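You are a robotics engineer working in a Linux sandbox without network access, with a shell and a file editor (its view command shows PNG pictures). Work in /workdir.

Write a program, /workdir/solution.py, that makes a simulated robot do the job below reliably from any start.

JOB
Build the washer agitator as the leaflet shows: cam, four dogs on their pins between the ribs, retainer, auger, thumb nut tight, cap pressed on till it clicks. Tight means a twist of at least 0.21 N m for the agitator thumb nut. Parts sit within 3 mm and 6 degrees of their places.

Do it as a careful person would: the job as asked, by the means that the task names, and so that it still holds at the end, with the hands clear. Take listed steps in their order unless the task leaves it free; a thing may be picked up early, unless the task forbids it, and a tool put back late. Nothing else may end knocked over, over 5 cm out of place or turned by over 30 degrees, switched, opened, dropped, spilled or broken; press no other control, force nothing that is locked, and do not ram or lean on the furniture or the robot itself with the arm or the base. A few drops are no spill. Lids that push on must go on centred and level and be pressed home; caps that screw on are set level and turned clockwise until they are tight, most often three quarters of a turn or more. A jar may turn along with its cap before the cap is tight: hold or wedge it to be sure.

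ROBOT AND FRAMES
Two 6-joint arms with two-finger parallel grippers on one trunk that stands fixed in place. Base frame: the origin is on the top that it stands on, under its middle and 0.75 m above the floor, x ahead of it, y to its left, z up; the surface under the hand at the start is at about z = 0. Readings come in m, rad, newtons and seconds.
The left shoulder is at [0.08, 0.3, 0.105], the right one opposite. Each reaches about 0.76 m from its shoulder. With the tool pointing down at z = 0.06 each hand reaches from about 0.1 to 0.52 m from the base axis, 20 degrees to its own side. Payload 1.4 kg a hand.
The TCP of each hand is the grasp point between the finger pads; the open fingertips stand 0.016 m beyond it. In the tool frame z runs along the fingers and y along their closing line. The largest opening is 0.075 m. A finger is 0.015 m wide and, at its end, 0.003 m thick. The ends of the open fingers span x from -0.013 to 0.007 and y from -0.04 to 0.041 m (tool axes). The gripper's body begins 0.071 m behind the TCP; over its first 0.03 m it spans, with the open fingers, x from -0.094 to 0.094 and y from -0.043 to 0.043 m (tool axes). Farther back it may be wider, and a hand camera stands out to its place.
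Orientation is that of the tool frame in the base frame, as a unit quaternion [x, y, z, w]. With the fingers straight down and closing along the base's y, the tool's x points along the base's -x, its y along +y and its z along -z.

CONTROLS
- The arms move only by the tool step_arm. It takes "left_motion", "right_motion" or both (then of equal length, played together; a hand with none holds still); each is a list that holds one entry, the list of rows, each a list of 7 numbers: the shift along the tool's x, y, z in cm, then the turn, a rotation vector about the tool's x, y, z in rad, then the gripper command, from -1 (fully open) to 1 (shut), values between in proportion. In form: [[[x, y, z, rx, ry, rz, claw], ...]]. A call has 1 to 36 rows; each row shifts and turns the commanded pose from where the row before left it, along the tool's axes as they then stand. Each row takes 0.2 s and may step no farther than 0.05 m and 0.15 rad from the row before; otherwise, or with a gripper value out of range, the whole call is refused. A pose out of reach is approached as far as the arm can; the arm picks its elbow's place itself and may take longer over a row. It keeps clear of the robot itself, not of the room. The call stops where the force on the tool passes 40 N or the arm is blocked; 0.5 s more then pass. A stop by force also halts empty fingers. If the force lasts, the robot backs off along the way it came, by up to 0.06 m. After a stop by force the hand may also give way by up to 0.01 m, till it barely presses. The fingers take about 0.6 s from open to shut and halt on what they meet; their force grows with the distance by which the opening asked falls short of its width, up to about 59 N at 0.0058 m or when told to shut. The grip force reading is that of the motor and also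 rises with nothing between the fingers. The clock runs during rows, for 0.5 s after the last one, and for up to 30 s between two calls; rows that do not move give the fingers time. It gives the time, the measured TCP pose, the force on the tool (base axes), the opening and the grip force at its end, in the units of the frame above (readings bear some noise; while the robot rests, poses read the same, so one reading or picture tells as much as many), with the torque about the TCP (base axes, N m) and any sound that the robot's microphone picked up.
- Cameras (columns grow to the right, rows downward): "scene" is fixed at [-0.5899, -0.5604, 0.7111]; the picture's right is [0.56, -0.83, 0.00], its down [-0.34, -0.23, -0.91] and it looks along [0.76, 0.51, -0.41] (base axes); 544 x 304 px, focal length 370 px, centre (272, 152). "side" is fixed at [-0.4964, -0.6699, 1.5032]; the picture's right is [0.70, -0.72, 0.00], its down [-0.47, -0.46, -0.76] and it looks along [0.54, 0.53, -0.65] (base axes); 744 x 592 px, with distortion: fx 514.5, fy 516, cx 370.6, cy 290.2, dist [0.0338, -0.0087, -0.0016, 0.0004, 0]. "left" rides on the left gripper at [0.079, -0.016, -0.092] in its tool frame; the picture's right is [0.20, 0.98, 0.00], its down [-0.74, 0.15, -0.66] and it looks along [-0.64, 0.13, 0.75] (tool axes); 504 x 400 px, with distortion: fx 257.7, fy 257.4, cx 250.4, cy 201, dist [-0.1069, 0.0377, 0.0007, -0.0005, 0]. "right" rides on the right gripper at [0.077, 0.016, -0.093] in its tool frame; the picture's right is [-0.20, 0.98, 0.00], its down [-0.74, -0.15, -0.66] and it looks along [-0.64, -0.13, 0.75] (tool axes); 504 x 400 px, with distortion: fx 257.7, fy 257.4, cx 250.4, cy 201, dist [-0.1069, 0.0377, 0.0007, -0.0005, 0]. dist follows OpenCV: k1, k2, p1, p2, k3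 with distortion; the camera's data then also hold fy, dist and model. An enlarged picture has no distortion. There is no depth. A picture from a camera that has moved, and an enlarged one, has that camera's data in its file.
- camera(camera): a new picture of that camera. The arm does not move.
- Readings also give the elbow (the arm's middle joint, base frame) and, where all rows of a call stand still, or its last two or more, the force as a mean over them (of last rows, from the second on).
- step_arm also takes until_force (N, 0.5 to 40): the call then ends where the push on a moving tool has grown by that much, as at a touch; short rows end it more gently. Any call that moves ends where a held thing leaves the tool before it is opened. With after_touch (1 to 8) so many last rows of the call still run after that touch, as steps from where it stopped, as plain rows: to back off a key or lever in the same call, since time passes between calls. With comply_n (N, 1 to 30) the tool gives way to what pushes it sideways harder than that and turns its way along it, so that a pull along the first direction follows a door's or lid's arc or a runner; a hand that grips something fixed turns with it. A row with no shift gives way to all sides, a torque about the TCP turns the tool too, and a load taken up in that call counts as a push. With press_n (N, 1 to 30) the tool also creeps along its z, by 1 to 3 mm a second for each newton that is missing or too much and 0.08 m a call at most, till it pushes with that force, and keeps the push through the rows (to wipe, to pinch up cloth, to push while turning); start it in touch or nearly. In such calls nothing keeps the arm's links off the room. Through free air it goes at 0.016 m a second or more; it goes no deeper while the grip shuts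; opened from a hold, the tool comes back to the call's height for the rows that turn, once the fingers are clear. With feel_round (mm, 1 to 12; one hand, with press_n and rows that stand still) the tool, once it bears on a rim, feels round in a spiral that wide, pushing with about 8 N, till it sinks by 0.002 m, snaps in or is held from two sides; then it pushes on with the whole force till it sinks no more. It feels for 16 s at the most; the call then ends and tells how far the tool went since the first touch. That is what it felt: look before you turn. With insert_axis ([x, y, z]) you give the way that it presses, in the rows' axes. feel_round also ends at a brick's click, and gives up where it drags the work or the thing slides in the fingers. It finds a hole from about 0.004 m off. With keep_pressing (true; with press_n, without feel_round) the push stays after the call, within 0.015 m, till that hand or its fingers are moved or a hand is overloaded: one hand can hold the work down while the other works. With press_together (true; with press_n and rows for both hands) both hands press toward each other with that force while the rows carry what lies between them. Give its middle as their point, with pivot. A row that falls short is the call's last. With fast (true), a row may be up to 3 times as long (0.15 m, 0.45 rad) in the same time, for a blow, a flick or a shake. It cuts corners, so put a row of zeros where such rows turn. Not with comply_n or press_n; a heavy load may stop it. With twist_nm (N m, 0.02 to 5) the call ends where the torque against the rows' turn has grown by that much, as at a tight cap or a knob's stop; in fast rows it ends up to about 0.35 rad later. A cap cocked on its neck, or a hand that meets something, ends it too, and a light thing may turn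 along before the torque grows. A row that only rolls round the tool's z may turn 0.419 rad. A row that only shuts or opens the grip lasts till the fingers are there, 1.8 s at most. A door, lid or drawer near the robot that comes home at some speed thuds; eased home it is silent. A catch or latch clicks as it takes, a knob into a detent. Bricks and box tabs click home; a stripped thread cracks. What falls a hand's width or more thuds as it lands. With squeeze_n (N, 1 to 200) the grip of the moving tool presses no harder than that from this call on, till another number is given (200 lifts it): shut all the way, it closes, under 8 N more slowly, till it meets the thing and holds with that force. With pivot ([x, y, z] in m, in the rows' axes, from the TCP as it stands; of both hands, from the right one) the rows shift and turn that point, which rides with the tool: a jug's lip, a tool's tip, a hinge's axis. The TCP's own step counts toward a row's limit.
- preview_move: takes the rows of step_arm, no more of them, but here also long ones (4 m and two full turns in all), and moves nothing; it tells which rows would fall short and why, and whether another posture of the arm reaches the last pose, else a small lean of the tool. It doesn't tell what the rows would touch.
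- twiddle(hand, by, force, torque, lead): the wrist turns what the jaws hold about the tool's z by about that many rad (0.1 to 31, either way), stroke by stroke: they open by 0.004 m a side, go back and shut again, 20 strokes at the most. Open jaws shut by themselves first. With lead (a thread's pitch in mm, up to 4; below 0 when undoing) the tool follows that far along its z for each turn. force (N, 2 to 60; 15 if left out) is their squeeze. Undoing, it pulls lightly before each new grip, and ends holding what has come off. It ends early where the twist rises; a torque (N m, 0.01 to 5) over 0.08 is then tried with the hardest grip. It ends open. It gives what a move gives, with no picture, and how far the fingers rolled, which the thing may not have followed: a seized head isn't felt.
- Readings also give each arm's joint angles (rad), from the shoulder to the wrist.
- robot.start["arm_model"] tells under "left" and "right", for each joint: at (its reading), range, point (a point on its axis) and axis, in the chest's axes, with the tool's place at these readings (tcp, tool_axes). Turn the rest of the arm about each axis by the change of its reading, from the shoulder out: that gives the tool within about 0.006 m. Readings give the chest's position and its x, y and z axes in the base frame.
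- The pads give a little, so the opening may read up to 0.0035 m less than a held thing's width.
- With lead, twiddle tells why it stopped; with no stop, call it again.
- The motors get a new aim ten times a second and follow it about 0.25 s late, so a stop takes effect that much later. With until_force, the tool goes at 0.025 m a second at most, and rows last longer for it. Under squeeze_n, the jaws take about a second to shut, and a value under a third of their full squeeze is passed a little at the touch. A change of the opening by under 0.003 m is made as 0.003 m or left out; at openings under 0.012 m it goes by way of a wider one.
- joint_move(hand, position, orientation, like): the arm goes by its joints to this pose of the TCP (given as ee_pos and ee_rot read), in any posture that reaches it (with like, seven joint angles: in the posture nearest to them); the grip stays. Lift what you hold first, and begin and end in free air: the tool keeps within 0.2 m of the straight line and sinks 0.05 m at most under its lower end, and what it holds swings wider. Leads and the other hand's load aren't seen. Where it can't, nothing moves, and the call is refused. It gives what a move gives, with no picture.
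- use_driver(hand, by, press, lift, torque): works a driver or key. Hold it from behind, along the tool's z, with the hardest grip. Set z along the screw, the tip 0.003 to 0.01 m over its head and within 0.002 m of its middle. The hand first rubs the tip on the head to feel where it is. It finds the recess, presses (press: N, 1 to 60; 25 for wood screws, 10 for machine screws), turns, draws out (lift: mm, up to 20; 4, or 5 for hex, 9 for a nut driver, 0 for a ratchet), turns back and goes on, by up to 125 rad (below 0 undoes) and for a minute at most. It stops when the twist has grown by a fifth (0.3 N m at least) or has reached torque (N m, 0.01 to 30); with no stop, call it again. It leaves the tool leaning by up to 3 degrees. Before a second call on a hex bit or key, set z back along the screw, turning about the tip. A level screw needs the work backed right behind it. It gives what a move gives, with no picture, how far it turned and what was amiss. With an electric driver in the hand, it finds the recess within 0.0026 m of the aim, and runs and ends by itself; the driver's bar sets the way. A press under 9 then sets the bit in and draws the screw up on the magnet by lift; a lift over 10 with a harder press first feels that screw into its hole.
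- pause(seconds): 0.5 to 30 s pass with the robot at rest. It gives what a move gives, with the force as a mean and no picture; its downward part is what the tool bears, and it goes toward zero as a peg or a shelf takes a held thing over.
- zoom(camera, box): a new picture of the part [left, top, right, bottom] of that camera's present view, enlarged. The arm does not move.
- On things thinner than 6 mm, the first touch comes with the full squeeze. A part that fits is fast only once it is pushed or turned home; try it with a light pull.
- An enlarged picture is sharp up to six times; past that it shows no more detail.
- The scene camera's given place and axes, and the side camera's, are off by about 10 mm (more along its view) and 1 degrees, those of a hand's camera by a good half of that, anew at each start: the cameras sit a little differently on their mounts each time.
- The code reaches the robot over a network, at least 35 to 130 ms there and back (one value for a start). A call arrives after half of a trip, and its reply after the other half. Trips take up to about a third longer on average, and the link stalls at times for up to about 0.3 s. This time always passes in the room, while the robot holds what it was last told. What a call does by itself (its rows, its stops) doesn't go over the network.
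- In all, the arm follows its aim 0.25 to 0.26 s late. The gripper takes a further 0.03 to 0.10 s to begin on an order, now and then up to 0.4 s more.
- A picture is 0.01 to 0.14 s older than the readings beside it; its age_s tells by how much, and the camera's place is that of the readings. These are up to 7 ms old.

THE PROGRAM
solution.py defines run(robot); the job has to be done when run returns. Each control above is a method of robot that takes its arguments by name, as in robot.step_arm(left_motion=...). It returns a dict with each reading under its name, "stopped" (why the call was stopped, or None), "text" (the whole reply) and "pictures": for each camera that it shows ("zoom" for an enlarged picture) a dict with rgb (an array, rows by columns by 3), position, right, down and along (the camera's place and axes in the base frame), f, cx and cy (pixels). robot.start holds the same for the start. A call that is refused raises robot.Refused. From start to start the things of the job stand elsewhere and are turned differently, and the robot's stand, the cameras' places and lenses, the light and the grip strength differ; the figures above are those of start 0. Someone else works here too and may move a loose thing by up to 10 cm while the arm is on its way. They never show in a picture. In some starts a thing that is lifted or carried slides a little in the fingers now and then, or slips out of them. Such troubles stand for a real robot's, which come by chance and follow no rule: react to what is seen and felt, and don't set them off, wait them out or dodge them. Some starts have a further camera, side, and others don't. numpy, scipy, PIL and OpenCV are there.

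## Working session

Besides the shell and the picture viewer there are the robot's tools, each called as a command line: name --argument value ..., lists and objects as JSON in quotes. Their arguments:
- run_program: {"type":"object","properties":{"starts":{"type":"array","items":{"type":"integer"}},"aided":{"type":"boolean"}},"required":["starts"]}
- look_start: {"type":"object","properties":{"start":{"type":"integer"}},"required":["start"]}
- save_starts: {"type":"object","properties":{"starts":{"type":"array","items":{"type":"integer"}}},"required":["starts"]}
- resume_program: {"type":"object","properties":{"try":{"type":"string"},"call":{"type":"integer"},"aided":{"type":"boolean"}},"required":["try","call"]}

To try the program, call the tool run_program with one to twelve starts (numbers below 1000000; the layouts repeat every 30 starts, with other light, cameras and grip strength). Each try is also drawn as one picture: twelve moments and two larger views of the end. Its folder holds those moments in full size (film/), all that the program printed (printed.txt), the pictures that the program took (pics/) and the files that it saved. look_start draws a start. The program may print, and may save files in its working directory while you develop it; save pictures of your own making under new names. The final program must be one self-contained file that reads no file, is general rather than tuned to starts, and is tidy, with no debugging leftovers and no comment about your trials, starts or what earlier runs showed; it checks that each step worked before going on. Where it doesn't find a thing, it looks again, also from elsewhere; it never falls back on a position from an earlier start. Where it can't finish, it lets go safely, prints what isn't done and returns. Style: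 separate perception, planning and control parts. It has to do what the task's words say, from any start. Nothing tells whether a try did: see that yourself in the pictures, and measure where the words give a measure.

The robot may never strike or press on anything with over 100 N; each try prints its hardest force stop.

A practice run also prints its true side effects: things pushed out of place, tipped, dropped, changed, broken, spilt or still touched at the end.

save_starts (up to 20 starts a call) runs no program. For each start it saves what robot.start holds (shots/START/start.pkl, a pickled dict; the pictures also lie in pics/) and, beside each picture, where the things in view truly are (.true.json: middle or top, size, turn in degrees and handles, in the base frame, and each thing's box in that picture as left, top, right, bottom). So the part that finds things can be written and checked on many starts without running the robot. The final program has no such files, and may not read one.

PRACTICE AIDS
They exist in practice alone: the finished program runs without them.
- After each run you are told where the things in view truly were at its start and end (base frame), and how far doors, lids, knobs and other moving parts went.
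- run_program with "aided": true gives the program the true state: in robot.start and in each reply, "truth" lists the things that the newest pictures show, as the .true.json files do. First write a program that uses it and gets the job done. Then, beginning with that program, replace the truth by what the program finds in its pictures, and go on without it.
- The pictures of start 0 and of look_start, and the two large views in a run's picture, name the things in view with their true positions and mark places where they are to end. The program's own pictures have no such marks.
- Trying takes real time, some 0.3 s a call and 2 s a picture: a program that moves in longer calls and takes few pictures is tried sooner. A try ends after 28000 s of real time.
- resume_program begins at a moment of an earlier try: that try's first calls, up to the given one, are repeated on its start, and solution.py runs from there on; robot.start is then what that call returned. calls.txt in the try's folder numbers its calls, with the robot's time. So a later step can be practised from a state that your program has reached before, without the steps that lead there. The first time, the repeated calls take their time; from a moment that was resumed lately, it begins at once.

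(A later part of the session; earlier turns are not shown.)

run_program --starts '[62,63,64,65,66,67,68,69,70,71,72,75]' --aided true

```text
start 62: the program ran to its end; ended at 1197 s after 816 calls; force stops 0; side effects: none; picture: runs/033_start62/film.png
truly, at the start (base frame, m): agitator base middle [0.211, -0.101, 0.076], turned 84.0 degrees; agitator cam middle [0.221, 0.359, 0.026], turned -93.0 degrees; agitator dog middle [0.332, 0.374, 0.015], turned -139.0 degrees; agitator dog middle [0.316, 0.322, 0.015], turned -3.0 degrees; agitator dog middle [0.321, 0.277, 0.015], turned 118.0 degrees; agitator dog middle [0.31, 0.218, 0.015], turned -3.0 degrees; dog retainer middle [0.215, 0.244, 0.017], turned -93.0 degrees; agitator auger middle [0.266, -0.332, 0.05], turned -82.0 degrees; agitator thumb nut middle [0.233, -0.459, 0.016], turned 124.0 degrees; agitator cap middle [0.345, -0.443, 0.024], turned 62.0 degrees; dog parts board middle [0.262, 0.299, 0.006], turned -93.0 degrees; spray bottle trigger middle [0.511, -0.315, 0.225], turned to -0.0 degrees (shut 0.0, open 20.0); spray bottle middle [0.548, -0.313, 0.135], turned 3.0 degrees; dish sponge middle [0.582, 0.292, 0.016]; auger parts board middle [0.271, -0.372, 0.006], turned -82.0 degrees; washing machine agitator leaflet middle [0.551, -0.023, 0.133], turned -89.0 degrees
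truly, at the end (base frame, m): agitator base middle [0.211, -0.101, 0.076], turned 84.0 degrees; agitator cam middle [0.21, -0.1, 0.09], turned 145.0 degrees; agitator dog middle [0.181, -0.088, 0.085], turned -140.0 degrees; agitator dog middle [0.223, -0.071, 0.085], turned 130.0 degrees; agitator dog middle [0.198, -0.129, 0.085], turned -50.0 degrees; agitator dog middle [0.24, -0.112, 0.085], turned 39.0 degrees; dog retainer middle [0.21, -0.1, 0.102], turned -125.0 degrees; agitator auger middle [0.211, -0.1, 0.1], turned 98.0 degrees; agitator thumb nut middle [0.211, -0.101, 0.15], turned -157.0 degrees; agitator cap middle [0.211, -0.1, 0.15], turned 110.0 degrees; auger parts board middle [0.271, -0.372, 0.006], turned -82.0 degrees; dog parts board middle [0.262, 0.299, 0.006], turned -93.0 degrees; spray bottle trigger middle [0.511, -0.315, 0.225], turned to -0.0 degrees (shut 0.0, open 20.0); spray bottle middle [0.548, -0.313, 0.135], turned 3.0 degrees; carrot top middle [0.533, -0.454, 0.012], turned -163.0 degrees; celery stub middle [0.525, -0.496, 0.012], turned -43.0 degrees
truly, parts that move: spray bottle trigger turns from 0 (shut) to 20 (open) degrees: -0 at the start, -0 to -0 on the way, -0 at the end
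c74 LANDED thumb nut [0.247, 0.06, 0.008] 0
c122 LANDED cam [0.164, 0.034, 0.026] 12
c472 Trying to fit the retainer: no grasp suits the retainer.
c816 The agitator is built.

start 63: the program ran to its end; ended at 1619 s after 1005 calls; force stops 0; side effects: none; picture: runs/033_start63/film.png
truly, at the start (base frame, m): agitator base middle [0.217, -0.161, 0.076], turned -178.0 degrees; agitator cam middle [0.326, 0.251, 0.026], turned -88.0 degrees; agitator dog middle [0.418, 0.271, 0.015], turned 56.0 degrees; agitator dog middle [0.423, 0.223, 0.015], turned 2.0 degrees; agitator dog middle [0.413, 0.179, 0.015], turned 35.0 degrees; agitator dog middle [0.41, 0.123, 0.015], turned 40.0 degrees; dog retainer middle [0.33, 0.136, 0.017], turned -88.0 degrees; agitator auger middle [0.34, -0.453, 0.05], turned -89.0 degrees; agitator thumb nut middle [0.298, -0.568, 0.016], turned -89.0 degrees; agitator cap middle [0.396, -0.574, 0.024], turned 9.0 degrees; dog parts board middle [0.372, 0.195, 0.006], turned -88.0 degrees; spray bottle middle [0.546, -0.425, 0.135], turned 18.0 degrees; auger parts board middle [0.341, -0.493, 0.006], turned -89.0 degrees; dish sponge middle [0.605, 0.177, 0.016]; washing machine agitator leaflet middle [0.602, -0.12, 0.133], turned -91.0 degrees; carrot top middle [0.57, -0.561, 0.012], turned -150.0 degrees
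truly, at the end (base frame, m): agitator base middle [0.242, -0.124, 0.076], turned -178.0 degrees; agitator cam middle [0.242, -0.124, 0.09], turned 94.0 degrees; dog retainer middle [0.242, -0.124, 0.102], turned -101.0 degrees; agitator auger middle [0.242, -0.124, 0.1], turned -28.0 degrees; agitator thumb nut middle [0.242, -0.124, 0.15], turned 9.0 degrees; agitator cap middle [0.242, -0.124, 0.15], turned 102.0 degrees; auger parts board middle [0.341, -0.493, 0.006], turned -89.0 degrees; spray bottle trigger middle [0.511, -0.436, 0.225], turned to -0.0 degrees (shut 0.0, open 20.0); dog parts board middle [0.372, 0.195, 0.006], turned -88.0 degrees; spray bottle middle [0.546, -0.425, 0.135], turned 18.0 degrees; carrot top middle [0.57, -0.561, 0.012], turned -150.0 degrees; washing machine agitator leaflet middle [0.602, -0.12, 0.133], turned -91.0 degrees; dish sponge middle [0.605, 0.177, 0.016]; scrap saucer middle [0.583, -0.583, 0.01], turned -1.0 degrees; celery stub middle [0.57, -0.604, 0.012], turned -31.0 degrees
truly, parts that move: spray bottle trigger turns from 0 (shut) to 20 (open) degrees: -0 at the start, -0 to -0 on the way, -0 at the end
c80 LANDED cap [0.116, -0.425, 0.016] 180
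c114 LANDED dog [0.225, 0.375, 0.006] 90
c848 Trying to set the cap on: the cap is not where it was.
c885 Trying to set the cap on: the cap is not where it was.
c1005 The agitator is built.

start 64: the program ran to its end; ended at 615 s after 389 calls; force stops 0; side effects: none; picture: runs/033_start64/film.png
truly, at the start (base frame, m): agitator base middle [0.177, -0.109, 0.076], turned 79.0 degrees; agitator cam middle [0.226, 0.253, 0.026], turned -90.0 degrees; agitator dog middle [0.325, 0.265, 0.015], turned -177.0 degrees; agitator dog middle [0.323, 0.221, 0.015], turned 0.0 degrees; agitator dog middle [0.323, 0.169, 0.015], turned 0.0 degrees; agitator dog middle [0.332, 0.134, 0.015], turned -131.0 degrees; dog retainer middle [0.226, 0.137, 0.017], turned -90.0 degrees; agitator auger middle [0.288, -0.408, 0.05], turned -87.0 degrees; agitator thumb nut middle [0.238, -0.507, 0.016], turned 31.0 degrees; agitator cap middle [0.338, -0.518, 0.024], turned -87.0 degrees; washing machine agitator leaflet middle [0.529, -0.152, 0.133], turned -90.0 degrees; spray bottle trigger middle [0.49, -0.432, 0.225], turned to -0.0 degrees (shut 0.0, open 20.0); spray bottle middle [0.525, -0.442, 0.135], turned -16.0 degrees; dog parts board middle [0.27, 0.195, 0.006], turned -90.0 degrees; auger parts board middle [0.29, -0.448, 0.006], turned -87.0 degrees; dish sponge middle [0.577, 0.128, 0.016]
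truly, at the end (base frame, m): agitator base middle [0.177, -0.109, 0.076], turned 79.0 degrees; agitator cam middle [0.177, -0.109, 0.09], turned 154.0 degrees; agitator dog middle [0.323, 0.265, 0.015], turned -177.0 degrees; agitator dog middle [0.325, 0.221, 0.015], turned 0.0 degrees; agitator dog middle [0.326, 0.169, 0.015], turned 0.0 degrees; agitator dog middle [0.185, 0.056, 0.007], turned -111.0 degrees; dog retainer middle [0.226, 0.137, 0.017], turned -90.0 degrees; agitator auger middle [0.288, -0.408, 0.05], turned -87.0 degrees; agitator thumb nut middle [0.125, -0.334, 0.014], turned -160.0 degrees; agitator cap middle [0.338, -0.518, 0.024], turned -87.0 degrees; auger parts board middle [0.29, -0.448, 0.006], turned -87.0 degrees; spray bottle trigger middle [0.49, -0.432, 0.225], turned to -0.0 degrees (shut 0.0, open 20.0); dog parts board middle [0.27, 0.195, 0.006], turned -90.0 degrees; spray bottle middle [0.525, -0.442, 0.135], turned -16.0 degrees; washing machine agitator leaflet middle [0.529, -0.152, 0.133], turned -90.0 degrees; carrot top middle [0.52, -0.59, 0.012], turned -129.0 degrees
truly, parts that move: spray bottle trigger turns from 0 (shut) to 20 (open) degrees: -0 at the start, -0 to -0 on the way, -0 at the end; pizza box left lid wing turns from 90 (shut) to 0 (open) degrees: 0 at the start, 0 to 0 on the way, 0 at the end
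c72 LANDED thumb nut [0.125, -0.334, 0.014] 84
c124 LANDED dog [0.185, 0.056, 0.007] 180
c165 Trying to fit the cam: the right arm was stopped: stopped in row 5 (right hand): the held thing left the tool; the commanded pose is now the measured one.
c184 Trying to fit the cam: the right arm was stopped: stopped in row 4 (right hand): the held thing left the tool; the commanded pose is now the measured one.
c272 Trying to fit dog 1: the right arm fell short of its aim.
c288 Trying to fit dog 1: the right arm fell short of its aim.
c304 Trying to fit dog 1: the right arm fell short of its aim.
c321 Trying to fit dog 1: the right arm fell short of its aim.
c337 Trying to fit dog 1: the right arm fell short of its aim.
c353 Trying to fit dog 1: the right arm fell short of its aim.
c369 Trying to fit dog 1: the right arm fell short of its aim.
c385 Trying to fit dog 1: the right arm fell short of its aim.
c389 Not done: fit dog 1; fit dog 2; fit dog 3; fit dog 4; fit the retainer; fit the auger; start the thumb nut; tighten the thumb nut; set the cap on; press the cap home; take the hands away

start 65: the program ran to its end; ended at 1177 s after 797 calls; force stops 0; side effects: none; picture: runs/033_start65/film.png
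truly, at the start (base frame, m): agitator base middle [0.217, -0.131, 0.076], turned 168.0 degrees; agitator cam middle [0.276, 0.253, 0.026], turned -90.0 degrees; agitator dog middle [0.373, 0.273, 0.015], turned 0.0 degrees; agitator dog middle [0.373, 0.221, 0.015], turned 0.0 degrees; agitator dog middle [0.373, 0.169, 0.015], turned 0.0 degrees; agitator dog middle [0.373, 0.117, 0.015], turned 0.0 degrees; dog retainer middle [0.293, 0.143, 0.017], turned -171.0 degrees; agitator auger middle [0.29, -0.455, 0.05], turned -73.0 degrees; agitator thumb nut middle [0.282, -0.577, 0.016], turned -73.0 degrees; agitator cap middle [0.365, -0.549, 0.024], turned -73.0 degrees; dog parts board middle [0.32, 0.195, 0.006], turned -90.0 degrees; dish sponge middle [0.568, 0.202, 0.016]; spray bottle trigger middle [0.556, -0.443, 0.225], turned to -0.0 degrees (shut 0.0, open 20.0); auger parts board middle [0.302, -0.493, 0.006], turned -73.0 degrees; spray bottle middle [0.592, -0.448, 0.135], turned -8.0 degrees; washing machine agitator leaflet middle [0.574, -0.103, 0.133], turned -91.0 degrees
truly, at the end (base frame, m): agitator base middle [0.204, -0.148, 0.076], turned 168.0 degrees; agitator cam middle [0.205, -0.148, 0.09], turned 17.0 degrees; agitator dog middle [0.232, -0.132, 0.085], turned 97.0 degrees; agitator dog middle [0.189, -0.121, 0.085], turned -177.0 degrees; agitator dog middle [0.22, -0.175, 0.085], turned 6.0 degrees; agitator dog middle [0.178, -0.163, 0.085], turned -86.0 degrees; dog retainer middle [0.205, -0.148, 0.102], turned -162.0 degrees; agitator auger middle [0.205, -0.148, 0.1], turned 62.0 degrees; agitator thumb nut middle [0.204, -0.148, 0.15], turned 46.0 degrees; agitator cap middle [0.205, -0.148, 0.15], turned -25.0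 degrees; auger parts board middle [0.302, -0.493, 0.006], turned -73.0 degrees; dog parts board middle [0.32, 0.195, 0.006], turned -90.0 degrees; spray bottle trigger middle [0.556, -0.443, 0.225], turned to -0.0 degrees (shut 0.0, open 20.0); spray bottle middle [0.592, -0.448, 0.135], turned -8.0 degrees; dish sponge middle [0.568, 0.202, 0.016]; washing machine agitator leaflet middle [0.574, -0.103, 0.133], turned -91.0 degrees
truly, parts that move: spray bottle trigger turns from 0 (shut) to 20 (open) degrees: -0 at the start, -0 to -0 on the way, -0 at the end
c75 LANDED retainer [0.275, -0.013, 0.018] 14
c95 PULLED [-24.2 -29.8   0. ] [-14.5 -16.5  -0.7]
c477 Trying to fit the retainer: the retainer is not where it was.
c797 The agitator is built.

start 66: the program ran to its end; ended at 1563 s after 972 calls; force stops 0; side effects: none; picture: runs/033_start66/film.png
truly, at the start (base frame, m): agitator base middle [0.206, -0.095, 0.076], turned -83.0 degrees; agitator cam middle [0.276, 0.353, 0.026], turned -90.0 degrees; agitator dog middle [0.373, 0.373, 0.015], turned 0.0 degrees; agitator dog middle [0.373, 0.321, 0.015], turned 0.0 degrees; agitator dog middle [0.373, 0.269, 0.015], turned 0.0 degrees; agitator dog middle [0.355, 0.222, 0.015], turned 3.0 degrees; dog retainer middle [0.276, 0.237, 0.017], turned -90.0 degrees; agitator auger middle [0.327, -0.347, 0.05], turned -75.0 degrees; agitator thumb nut middle [0.305, -0.454, 0.016], turned 73.0 degrees; agitator cap middle [0.398, -0.444, 0.024], turned -75.0 degrees; dog parts board middle [0.32, 0.295, 0.006], turned -90.0 degrees; auger parts board middle [0.337, -0.386, 0.006], turned -75.0 degrees; dish sponge middle [0.586, 0.265, 0.016]; spray bottle trigger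 middle [0.599, -0.348, 0.225], turned to -0.0 degrees (shut 0.0, open 20.0); spray bottle middle [0.635, -0.355, 0.135], turned -11.0 degrees; carrot top middle [0.591, -0.493, 0.012], turned -143.0 degrees
truly, at the end (base frame, m): agitator base middle [0.206, -0.095, 0.076], turned -83.0 degrees; agitator cam middle [0.206, -0.095, 0.09], turned 24.0 degrees; agitator dog middle [0.187, -0.07, 0.085], turned -171.0 degrees; agitator dog middle [0.231, -0.076, 0.085], turned 99.0 degrees; agitator dog middle [0.225, -0.121, 0.085], turned 9.0 degrees; agitator dog middle [0.18, -0.113, 0.085], turned -82.0 degrees; dog retainer middle [0.206, -0.095, 0.102], turned -144.0 degrees; agitator auger middle [0.206, -0.095, 0.1], turned -70.0 degrees; agitator thumb nut middle [0.206, -0.095, 0.15], turned 103.0 degrees; agitator cap middle [0.206, -0.095, 0.15], turned 59.0 degrees; auger parts board middle [0.337, -0.386, 0.006], turned -75.0 degrees; dog parts board middle [0.32, 0.295, 0.006], turned -90.0 degrees; spray bottle trigger middle [0.599, -0.348, 0.225], turned to -0.0 degrees (shut 0.0, open 20.0); dish sponge middle [0.586, 0.265, 0.016]; spray bottle middle [0.635, -0.355, 0.135], turned -11.0 degrees; carrot top middle [0.591, -0.493, 0.012], turned -143.0 degrees
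truly, parts that move: spray bottle trigger turns from 0 (shut) to 20 (open) degrees: -0 at the start, -0 to -0 on the way, -0 at the end; pizza box left side turns from 90 (shut) to 0 (open) degrees: 0 at the start, 0 to 0 on the way, 0 at the end; pizza box left back ear turns from 90 (shut) to 0 (open) degrees: 0 at the start, 0 to 0 on the way, 0 at the end
c72 LANDED cap [0.345, 0.047, 0.051] 86
c98 LANDED dog [0.355, 0.222, 0.015] 0
c800 Trying to set the cap on: the cap is not where it was.
c839 Trying to set the cap on: the cap is not where it was.
c857 Trying to set the cap on: the cap is not where it was.
c878 Trying to set the cap on: the cap cannot be brought to its place as it is held.
c972 The agitator is built.

start 67: the program ran to its end; ended at 1200 s after 786 calls; force stops 0; side effects: none; picture: runs/033_start67/film.png
truly, at the start (base frame, m): agitator base middle [0.243, -0.13, 0.076], turned -101.0 degrees; agitator cam middle [0.291, 0.244, 0.026], turned 8.0 degrees; agitator dog middle [0.373, 0.273, 0.015], turned 0.0 degrees; agitator dog middle [0.373, 0.221, 0.015], turned 0.0 degrees; agitator dog middle [0.378, 0.188, 0.015], turned 154.0 degrees; agitator dog middle [0.373, 0.117, 0.015], turned 0.0 degrees; dog retainer middle [0.276, 0.137, 0.017], turned -90.0 degrees; agitator auger middle [0.319, -0.405, 0.05], turned -85.0 degrees; agitator thumb nut middle [0.287, -0.523, 0.016], turned -85.0 degrees; agitator cap middle [0.374, -0.512, 0.024], turned -85.0 degrees; auger parts board middle [0.323, -0.445, 0.006], turned -85.0 degrees; dog parts board middle [0.32, 0.195, 0.006], turned -90.0 degrees; dish sponge middle [0.641, 0.16, 0.016]; spray bottle trigger middle [0.567, -0.451, 0.225],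 turned to -0.0 degrees (shut 0.0, open 20.0); carrot top middle [0.563, -0.586, 0.012], turned -140.0 degrees; spray bottle middle [0.604, -0.446, 0.135], turned 9.0 degrees
truly, at the end (base frame, m): agitator base middle [0.243, -0.13, 0.076], turned -101.0 degrees; agitator cam middle [0.242, -0.129, 0.09], turned -133.0 degrees; agitator dog middle [0.216, -0.113, 0.085], turned -149.0 degrees; agitator dog middle [0.226, -0.156, 0.085], turned -59.0 degrees; agitator dog middle [0.259, -0.103, 0.085], turned 121.0 degrees; agitator dog middle [0.269, -0.146, 0.085], turned 32.0 degrees; dog retainer middle [0.242, -0.13, 0.102], turned -76.0 degrees; agitator auger middle [0.243, -0.129, 0.1], turned 49.0 degrees; agitator thumb nut middle [0.243, -0.13, 0.15], turned 13.0 degrees; agitator cap middle [0.243, -0.129, 0.15], turned -42.0 degrees; auger parts board middle [0.323, -0.445, 0.006], turned -85.0 degrees; dog parts board middle [0.32, 0.195, 0.006], turned -90.0 degrees; spray bottle trigger middle [0.567, -0.451, 0.225], turned to -0.0 degrees (shut 0.0, open 20.0); spray bottle middle [0.604, -0.446, 0.135], turned 9.0 degrees; washing machine agitator leaflet middle [0.576, -0.167, 0.133], turned -84.0 degrees; carrot top middle [0.563, -0.586, 0.012], turned -140.0 degrees
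truly, parts that move: spray bottle trigger turns from 0 (shut) to 20 (open) degrees: -0 at the start, -0 to -0 on the way, -0 at the end
c76 LANDED cap [0.385, -0.523, 0.024] 0
c96 LANDED cam [0.275, 0.187, 0.035] 13
c256 Trying to fit dog 2: the dog is not where it was.
c786 The agitator is built.

start 68: the program ran to its end; ended at 1249 s after 844 calls; force stops 0; side effects: none; picture: runs/033_start68/film.png
truly, at the start (base frame, m): agitator base middle [0.254, -0.152, 0.076], turned 81.0 degrees; agitator cam middle [0.232, 0.287, 0.026], turned -81.0 degrees; agitator dog middle [0.324, 0.323, 0.015], turned 9.0 degrees; agitator dog middle [0.332, 0.272, 0.015], turned 9.0 degrees; agitator dog middle [0.341, 0.22, 0.015], turned 9.0 degrees; agitator dog middle [0.368, 0.158, 0.015], turned 66.0 degrees; dog retainer middle [0.251, 0.173, 0.017], turned -81.0 degrees; agitator auger middle [0.305, -0.368, 0.05], turned -90.0 degrees; agitator thumb nut middle [0.262, -0.482, 0.016], turned -90.0 degrees; agitator cap middle [0.35, -0.479, 0.024], turned -90.0 degrees; dog parts board middle [0.285, 0.237, 0.006], turned -81.0 degrees; auger parts board middle [0.305, -0.408, 0.006], turned -90.0 degrees; dish sponge middle [0.578, 0.248, 0.016]; spray bottle middle [0.587, -0.391, 0.135], turned 23.0 degrees; washing machine agitator leaflet middle [0.533, -0.035, 0.133], turned -91.0 degrees; carrot top middle [0.553, -0.534, 0.012], turned -162.0 degrees
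truly, at the end (base frame, m): agitator base middle [0.254, -0.152, 0.076], turned 81.0 degrees; agitator cam middle [0.254, -0.152, 0.09], turned 9.0 degrees; agitator dog middle [0.243, -0.122, 0.085], turned 171.0 degrees; agitator dog middle [0.283, -0.14, 0.085], turned 82.0 degrees; agitator dog middle [0.225, -0.162, 0.085], turned -97.0 degrees; agitator dog middle [0.265, -0.181, 0.085], turned -6.0 degrees; dog retainer middle [0.253, -0.151, 0.102], turned -112.0 degrees; agitator auger middle [0.254, -0.152, 0.1], turned -101.0 degrees; agitator thumb nut middle [0.254, -0.152, 0.15], turned 47.0 degrees; agitator cap middle [0.254, -0.152, 0.15], turned -43.0 degrees; auger parts board middle [0.305, -0.408, 0.006], turned -90.0 degrees; dog parts board middle [0.285, 0.237, 0.006], turned -81.0 degrees; spray bottle middle [0.587, -0.391, 0.135], turned 23.0 degrees; dish sponge middle [0.578, 0.248, 0.016]; carrot top middle [0.553, -0.534, 0.012], turned -162.0 degrees; celery stub middle [0.545, -0.576, 0.012], turned -42.0 degrees
c74 LANDED thumb nut [0.217, -0.01, 0.014] 84
c129 LANDED cam [0.248, -0.003, 0.018] 0
c583 Trying to start the thumb nut: the thumb nut is not where it was.
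c844 The agitator is built.

start 69: the program ran to its end; ended at 1270 s after 846 calls; force stops 0; side effects: none; picture: runs/033_start69/film.png
truly, at the start (base frame, m): agitator base middle [0.214, -0.082, 0.076], turned 112.0 degrees; agitator cam middle [0.279, 0.29, 0.026], turned -81.0 degrees; agitator dog middle [0.371, 0.324, 0.015], turned 9.0 degrees; agitator dog middle [0.379, 0.273, 0.015], turned 9.0 degrees; agitator dog middle [0.396, 0.233, 0.015], turned 61.0 degrees; agitator dog middle [0.395, 0.17, 0.015], turned 9.0 degrees; dog retainer middle [0.296, 0.175, 0.017], turned -81.0 degrees; agitator auger middle [0.349, -0.376, 0.05], turned -115.0 degrees; agitator thumb nut middle [0.26, -0.46, 0.016], turned -115.0 degrees; agitator cap middle [0.341, -0.496, 0.024], turned -115.0 degrees; dog parts board middle [0.331, 0.239, 0.006], turned -81.0 degrees; auger parts board middle [0.332, -0.412, 0.006], turned -115.0 degrees; spray bottle trigger middle [0.584, -0.383, 0.225], turned to -0.0 degrees (shut 0.0, open 20.0); spray bottle middle [0.62, -0.39, 0.135], turned -11.0 degrees; dish sponge middle [0.62, 0.233, 0.016]; washing machine agitator leaflet middle [0.598, -0.083, 0.133], turned -90.0 degrees
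truly, at the end (base frame, m): agitator base middle [0.224, -0.149, 0.076], turned 113.0 degrees; agitator cam middle [0.224, -0.149, 0.09], turned -3.0 degrees; agitator dog middle [0.23, -0.18, 0.085], turned -24.0 degrees; agitator dog middle [0.22, -0.117, 0.085], turned 162.0 degrees; agitator dog middle [0.256, -0.144, 0.085], turned 72.0 degrees; agitator dog middle [0.194, -0.154, 0.085], turned -107.0 degrees; dog retainer middle [0.225, -0.149, 0.102], turned -133.0 degrees; agitator auger middle [0.224, -0.149, 0.1], turned -51.0 degrees; agitator thumb nut middle [0.224, -0.149, 0.15], turned -126.0 degrees; agitator cap middle [0.224, -0.149, 0.15], turned 78.0 degrees; auger parts board middle [0.332, -0.412, 0.006], turned -115.0 degrees; dog parts board middle [0.331, 0.239, 0.006], turned -81.0 degrees; spray bottle trigger middle [0.584, -0.383, 0.225], turned to -0.0 degrees (shut 0.0, open 20.0); spray bottle middle [0.62, -0.39, 0.135], turned -11.0 degrees; carrot top middle [0.585, -0.512, 0.012], turned -151.0 degrees; dish sponge middle [0.62, 0.233, 0.016]
truly, parts that move: spray bottle trigger turns from 0 (shut) to 20 (open) degrees: -0 at the start, -0 to -0 on the way, -0 at the end
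c71 LANDED cap [0.178, -0.397, 0.016] 180
c92 LANDED dog [0.327, 0.007, 0.006] 90
c846 The agitator is built.

start 70: the program ran to its end; ended at 1430 s after 950 calls; force stops 0; side effects: none; picture: runs/033_start70/film.png
truly, at the start (base frame, m): agitator base middle [0.258, -0.102, 0.076], turned 129.0 degrees; agitator cam middle [0.299, 0.254, 0.026], turned -91.0 degrees; agitator dog middle [0.384, 0.272, 0.015], turned -16.0 degrees; agitator dog middle [0.396, 0.22, 0.015], turned -1.0 degrees; agitator dog middle [0.395, 0.168, 0.015], turned -1.0 degrees; agitator dog middle [0.397, 0.129, 0.015], turned -15.0 degrees; dog retainer middle [0.298, 0.138, 0.017], turned -91.0 degrees; agitator auger middle [0.288, -0.438, 0.05], turned -79.0 degrees; agitator thumb nut middle [0.266, -0.558, 0.016], turned -79.0 degrees; agitator cap middle [0.352, -0.539, 0.024], turned -79.0 degrees; dog parts board middle [0.342, 0.195, 0.006], turned -91.0 degrees; spray bottle trigger middle [0.537, -0.423, 0.225], turned to -0.0 degrees (shut 0.0, open 20.0); spray bottle middle [0.57, -0.439, 0.135], turned -26.0 degrees; auger parts board middle [0.295, -0.477, 0.006], turned -79.0 degrees; washing machine agitator leaflet middle [0.595, -0.151, 0.133], turned -92.0 degrees; dish sponge middle [0.639, 0.156, 0.016]
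truly, at the end (base frame, m): agitator base middle [0.258, -0.102, 0.076], turned 129.0 degrees; agitator cam middle [0.258, -0.102, 0.09], turned 144.0 degrees; agitator dog middle [0.23, -0.089, 0.085], turned -142.0 degrees; agitator dog middle [0.245, -0.13, 0.085], turned -51.0 degrees; agitator dog middle [0.27, -0.074, 0.085], turned 128.0 degrees; agitator dog middle [0.286, -0.116, 0.085], turned 39.0 degrees; dog retainer middle [0.258, -0.102, 0.102], turned -105.0 degrees; agitator auger middle [0.258, -0.102, 0.1], turned 70.0 degrees; agitator thumb nut middle [0.258, -0.102, 0.15], turned -31.0 degrees; agitator cap middle [0.258, -0.102, 0.15], turned -6.0 degrees; auger parts board middle [0.295, -0.477, 0.006], turned -79.0 degrees; dog parts board middle [0.342, 0.195, 0.006], turned -91.0 degrees; spray bottle trigger middle [0.537, -0.423, 0.225], turned to -0.0 degrees (shut 0.0, open 20.0); spray bottle middle [0.57, -0.439, 0.135], turned -26.0 degrees; washing machine agitator leaflet middle [0.595, -0.151, 0.133], turned -92.0 degrees; carrot top middle [0.54, -0.623, 0.012], turned -159.0 degrees
truly, parts that move: spray bottle trigger turns from 0 (shut) to 20 (open) degrees: -0 at the start, -0 to -0 on the way, -0 at the end; pizza box left back ear turns from 90 (shut) to 0 (open) degrees: 0 at the start, 0 to 0 on the way, 0 at the end; pizza box left side turns from 90 (shut) to 0 (open) degrees: 0 at the start, 0 to 0 on the way, 0 at the end; pizza box left lid wing turns from 90 (shut) to 0 (open) degrees: 0 at the start, 0 to 0 on the way, 0 at the end; pizza box back wall turns from 90 (shut) to 0 (open) degrees: -0 at the start, -0 to -0 on the way, -0 at the end; pizza box left front ear turns from 90 (shut) to 0 (open) degrees: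 -0 at the start, -0 to -0 on the way, -0 at the end
c81 LANDED thumb nut [0.254, -0.186, 0.118] 1
c131 LANDED dog [0.397, 0.129, 0.015] 0
c646 Trying to start the thumb nut: the thumb nut is not in the fingers as it should be.
c950 The agitator is built.

start 71: the program ran to its end; ended at 1145 s after 822 calls; force stops 0; side effects: none; picture: runs/033_start71/film.png
truly, at the start (base frame, m): agitator base middle [0.225, -0.112, 0.076], turned -175.0 degrees; agitator cam middle [0.276, 0.253, 0.026], turned -90.0 degrees; agitator dog middle [0.373, 0.273, 0.015], turned 0.0 degrees; agitator dog middle [0.374, 0.222, 0.015], turned 86.0 degrees; agitator dog middle [0.373, 0.169, 0.015], turned 0.0 degrees; agitator dog middle [0.373, 0.117, 0.015], turned 0.0 degrees; dog retainer middle [0.276, 0.137, 0.017], turned -90.0 degrees; agitator auger middle [0.309, -0.406, 0.05], turned -60.0 degrees; agitator thumb nut middle [0.329, -0.526, 0.016], turned -60.0 degrees; agitator cap middle [0.404, -0.48, 0.024], turned -60.0 degrees; auger parts board middle [0.33, -0.44, 0.006], turned -60.0 degrees; dog parts board middle [0.32, 0.195, 0.006], turned -90.0 degrees; dish sponge middle [0.615, 0.147, 0.016]; spray bottle trigger middle [0.535, -0.437, 0.225], turned to -0.0 degrees (shut 0.0, open 20.0); spray bottle middle [0.571, -0.445, 0.135], turned -12.0 degrees; carrot top middle [0.583, -0.597, 0.012], turned -140.0 degrees
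truly, at the end (base frame, m): agitator base middle [0.189, -0.139, 0.076], turned -176.0 degrees; agitator cam middle [0.189, -0.14, 0.09], turned 21.0 degrees; agitator dog middle [0.172, -0.113, 0.085], turned -174.0 degrees; agitator dog middle [0.216, -0.123, 0.085], turned 96.0 degrees; agitator dog middle [0.162, -0.157, 0.085], turned -86.0 degrees; agitator dog middle [0.206, -0.167, 0.085], turned 4.0 degrees; dog retainer middle [0.189, -0.14, 0.102], turned -82.0 degrees; agitator auger middle [0.189, -0.139, 0.1], turned -27.0 degrees; agitator thumb nut middle [0.189, -0.139, 0.15], turned 42.0 degrees; agitator cap middle [0.189, -0.139, 0.15], turned -5.0 degrees; auger parts board middle [0.33, -0.44, 0.006], turned -60.0 degrees; dog parts board middle [0.32, 0.195, 0.006], turned -90.0 degrees; spray bottle trigger middle [0.535, -0.437, 0.225], turned to -0.0 degrees (shut 0.0, open 20.0); spray bottle middle [0.571, -0.445, 0.135], turned -12.0 degrees; washing machine agitator leaflet middle [0.595, -0.15, 0.133], turned -90.0 degrees; carrot top middle [0.583, -0.597, 0.012], turned -140.0 degrees
truly, parts that move: spray bottle trigger turns from 0 (shut) to 20 (open) degrees: -0 at the start, -0 to -0 on the way, -0 at the end
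c75 LANDED retainer [0.255, 0.004, 0.02] 17
c95 PULLED [-45.3 -61.    0. ] [-40.  -55.   -0.2]
c477 Trying to fit the retainer: the retainer is not where it was.
c822 The agitator is built.

start 72: the program ran to its end; ended at 1408 s after 954 calls; force stops 0; side effects: none; picture: runs/033_start72/film.png
truly, at the start (base frame, m): agitator base middle [0.204, -0.081, 0.076], turned 86.0 degrees; agitator cam middle [0.258, 0.314, 0.026], turned 16.0 degrees; agitator dog middle [0.347, 0.309, 0.015], turned 126.0 degrees; agitator dog middle [0.337, 0.274, 0.015], turned -7.0 degrees; agitator dog middle [0.331, 0.222, 0.015], turned -7.0 degrees; agitator dog middle [0.324, 0.171, 0.015], turned -7.0 degrees; dog retainer middle [0.254, 0.198, 0.017], turned -6.0 degrees; agitator auger middle [0.312, -0.394, 0.05], turned -97.0 degrees; agitator thumb nut middle [0.276, -0.484, 0.016], turned -15.0 degrees; agitator cap middle [0.342, -0.511, 0.024], turned -97.0 degrees; auger parts board middle [0.307, -0.434, 0.006], turned -97.0 degrees; dog parts board middle [0.281, 0.254, 0.006], turned -97.0 degrees; dish sponge middle [0.558, 0.237, 0.016]; spray bottle trigger middle [0.501, -0.377, 0.225], turned to -0.0 degrees (shut 0.0, open 20.0); carrot top middle [0.514, -0.517, 0.012], turned -151.0 degrees; spray bottle middle [0.534, -0.394, 0.135], turned -27.0 degrees
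truly, at the end (base frame, m): agitator base middle [0.204, -0.081, 0.076], turned 86.0 degrees; agitator dog middle [0.236, -0.077, 0.085], turned 69.0 degrees; agitator dog middle [0.207, -0.111, 0.085], turned -20.0 degrees; agitator dog middle [0.201, -0.049, 0.085], turned 159.0 degrees; agitator dog middle [0.173, -0.083, 0.085], turned -111.0 degrees; dog retainer middle [0.204, -0.08, 0.102], turned -41.0 degrees; agitator auger middle [0.205, -0.08, 0.1], turned -78.0 degrees; agitator thumb nut middle [0.204, -0.081, 0.15], turned 20.0 degrees; agitator cap middle [0.205, -0.08, 0.15], turned 168.0 degrees; auger parts board middle [0.307, -0.434, 0.006], turned -97.0 degrees; dog parts board middle [0.281, 0.254, 0.006], turned -97.0 degrees; spray bottle trigger middle [0.501, -0.377, 0.225], turned to -0.0 degrees (shut 0.0, open 20.0); spray bottle middle [0.534, -0.394, 0.135], turned -27.0 degrees; carrot top middle [0.514, -0.517, 0.012], turned -151.0 degrees; dish sponge middle [0.558, 0.237, 0.016]; celery stub middle [0.514, -0.559, 0.012], turned -31.0 degrees
truly, parts that move: spray bottle trigger turns from 0 (shut) to 20 (open) degrees: -0 at the start, -0 to -0 on the way, -0 at the end; pizza box left back ear turns from 90 (shut) to 0 (open) degrees: 0 at the start, 0 to 0 on the way, 0 at the end; pizza box left side turns from 90 (shut) to 0 (open) degrees: 0 at the start, 0 to 0 on the way, 0 at the end
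c89 LANDED cap [0.172, -0.434, 0.047] 71
c117 LANDED dog [0.324, 0.171, 0.015] 0
c226 Trying to fit dog 1: the right arm fell short of its aim.
c954 The agitator is built.

start 75: the program ran to its end; ended at 1507 s after 936 calls; force stops 0; side effects: none; picture: runs/033_start75/film.png
truly, at the start (base frame, m): agitator base middle [0.283, -0.106, 0.076], turned -94.0 degrees; agitator cam middle [0.276, 0.353, 0.026], turned -90.0 degrees; agitator dog middle [0.373, 0.373, 0.015], turned 0.0 degrees; agitator dog middle [0.373, 0.321, 0.015], turned 0.0 degrees; agitator dog middle [0.362, 0.287, 0.015], turned 29.0 degrees; agitator dog middle [0.373, 0.217, 0.015], turned 0.0 degrees; dog retainer middle [0.276, 0.237, 0.017], turned -90.0 degrees; agitator auger middle [0.348, -0.36, 0.05], turned -81.0 degrees; agitator thumb nut middle [0.321, -0.479, 0.016], turned -81.0 degrees; agitator cap middle [0.408, -0.464, 0.024], turned -81.0 degrees; dog parts board middle [0.32, 0.295, 0.006], turned -90.0 degrees; auger parts board middle [0.354, -0.399, 0.006], turned -81.0 degrees; spray bottle trigger middle [0.597, -0.323, 0.225], turned to -0.0 degrees (shut 0.0, open 20.0); spray bottle middle [0.632, -0.334, 0.135], turned -16.0 degrees; dish sponge middle [0.628, 0.267, 0.016]; carrot top middle [0.567, -0.496, 0.012], turned -142.0 degrees
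truly, at the end (base frame, m): agitator base middle [0.283, -0.106, 0.076], turned -94.0 degrees; agitator cam middle [0.284, -0.106, 0.09], turned 66.0 degrees; agitator dog middle [0.314, -0.112, 0.085], turned 51.0 degrees; agitator dog middle [0.29, -0.075, 0.085], turned 141.0 degrees; agitator dog middle [0.253, -0.099, 0.085], turned -129.0 degrees; agitator dog middle [0.277, -0.136, 0.085], turned -39.0 degrees; dog retainer middle [0.284, -0.106, 0.102], turned -159.0 degrees; agitator auger middle [0.284, -0.106, 0.1], turned -95.0 degrees; agitator thumb nut middle [0.283, -0.106, 0.15], turned 22.0 degrees; agitator cap middle [0.284, -0.106, 0.15], turned -71.0 degrees; dog parts board middle [0.32, 0.295, 0.006], turned -90.0 degrees; auger parts board middle [0.354, -0.399, 0.006], turned -81.0 degrees; spray bottle trigger middle [0.597, -0.323, 0.225], turned to -0.0 degrees (shut 0.0, open 20.0); carrot top middle [0.567, -0.496, 0.012], turned -142.0 degrees; spray bottle middle [0.632, -0.334, 0.135], turned -16.0 degrees; celery stub middle [0.573, -0.538, 0.012], turned -22.0 degrees
truly, parts that move: spray bottle trigger turns from 0 (shut) to 20 (open) degrees: -0 at the start, -0 to -0 on the way, -0 at the end
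c72 LANDED cap [0.207, -0.407, 0.016] 180
c95 LANDED dog [0.196, 0.014, 0.006] 90
c193 Trying to fit dog 1: the left arm was stopped: stopped in row 3 (left hand): the held thing left the tool; the commanded pose is now the measured one.
c936 The agitator is built.
```

```bash
cd /workdir; ls; wc -l src/*; cat solution.py; cat runs/033_start64/printed.txt | tail -40
```

```text
dev
pics
runs
shots
solution.py
src
start0
tmp
  117 src/10_geometry.py
  168 src/20_shapes.py
  178 src/25_kinds.py
  263 src/30_vision.py
   98 src/40_model.py
  195 src/50_planning.py
  192 src/60_control.py
  470 src/70_skills.py
  255 src/80_job.py
 1936 total
import sys; sys.path.insert(0,'/workdir/dev')
from exp_drop2 import *
c72 LANDED thumb nut [0.125, -0.334, 0.014] 84
c124 LANDED dog [0.185, 0.056, 0.007] 180
c165 Trying to fit the cam: the right arm was stopped: stopped in row 5 (right hand): the held thing left the tool; the commanded pose is now the measured one.
c184 Trying to fit the cam: the right arm was stopped: stopped in row 4 (right hand): the held thing left the tool; the commanded pose is now the measured one.
c272 Trying to fit dog 1: the right arm fell short of its aim.
c288 Trying to fit dog 1: the right arm fell short of its aim.
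c304 Trying to fit dog 1: the right arm fell short of its aim.
c321 Trying to fit dog 1: the right arm fell short of its aim.
c337 Trying to fit dog 1: the right arm fell short of its aim.
c353 Trying to fit dog 1: the right arm fell short of its aim.
c369 Trying to fit dog 1: the right arm fell short of its aim.
c385 Trying to fit dog 1: the right arm fell short of its aim.
c389 Not done: fit dog 1; fit dog 2; fit dog 3; fit dog 4; fit the retainer; fit the auger; start the thumb nut; tighten the thumb nut; set the cap on; press the cap home; take the hands away
```

```bash
cd /workdir; grep -n "SHORT" -B12 runs/033_start64/log.txt | head -120 | cut -c1-260
```

```text
(no output)
```

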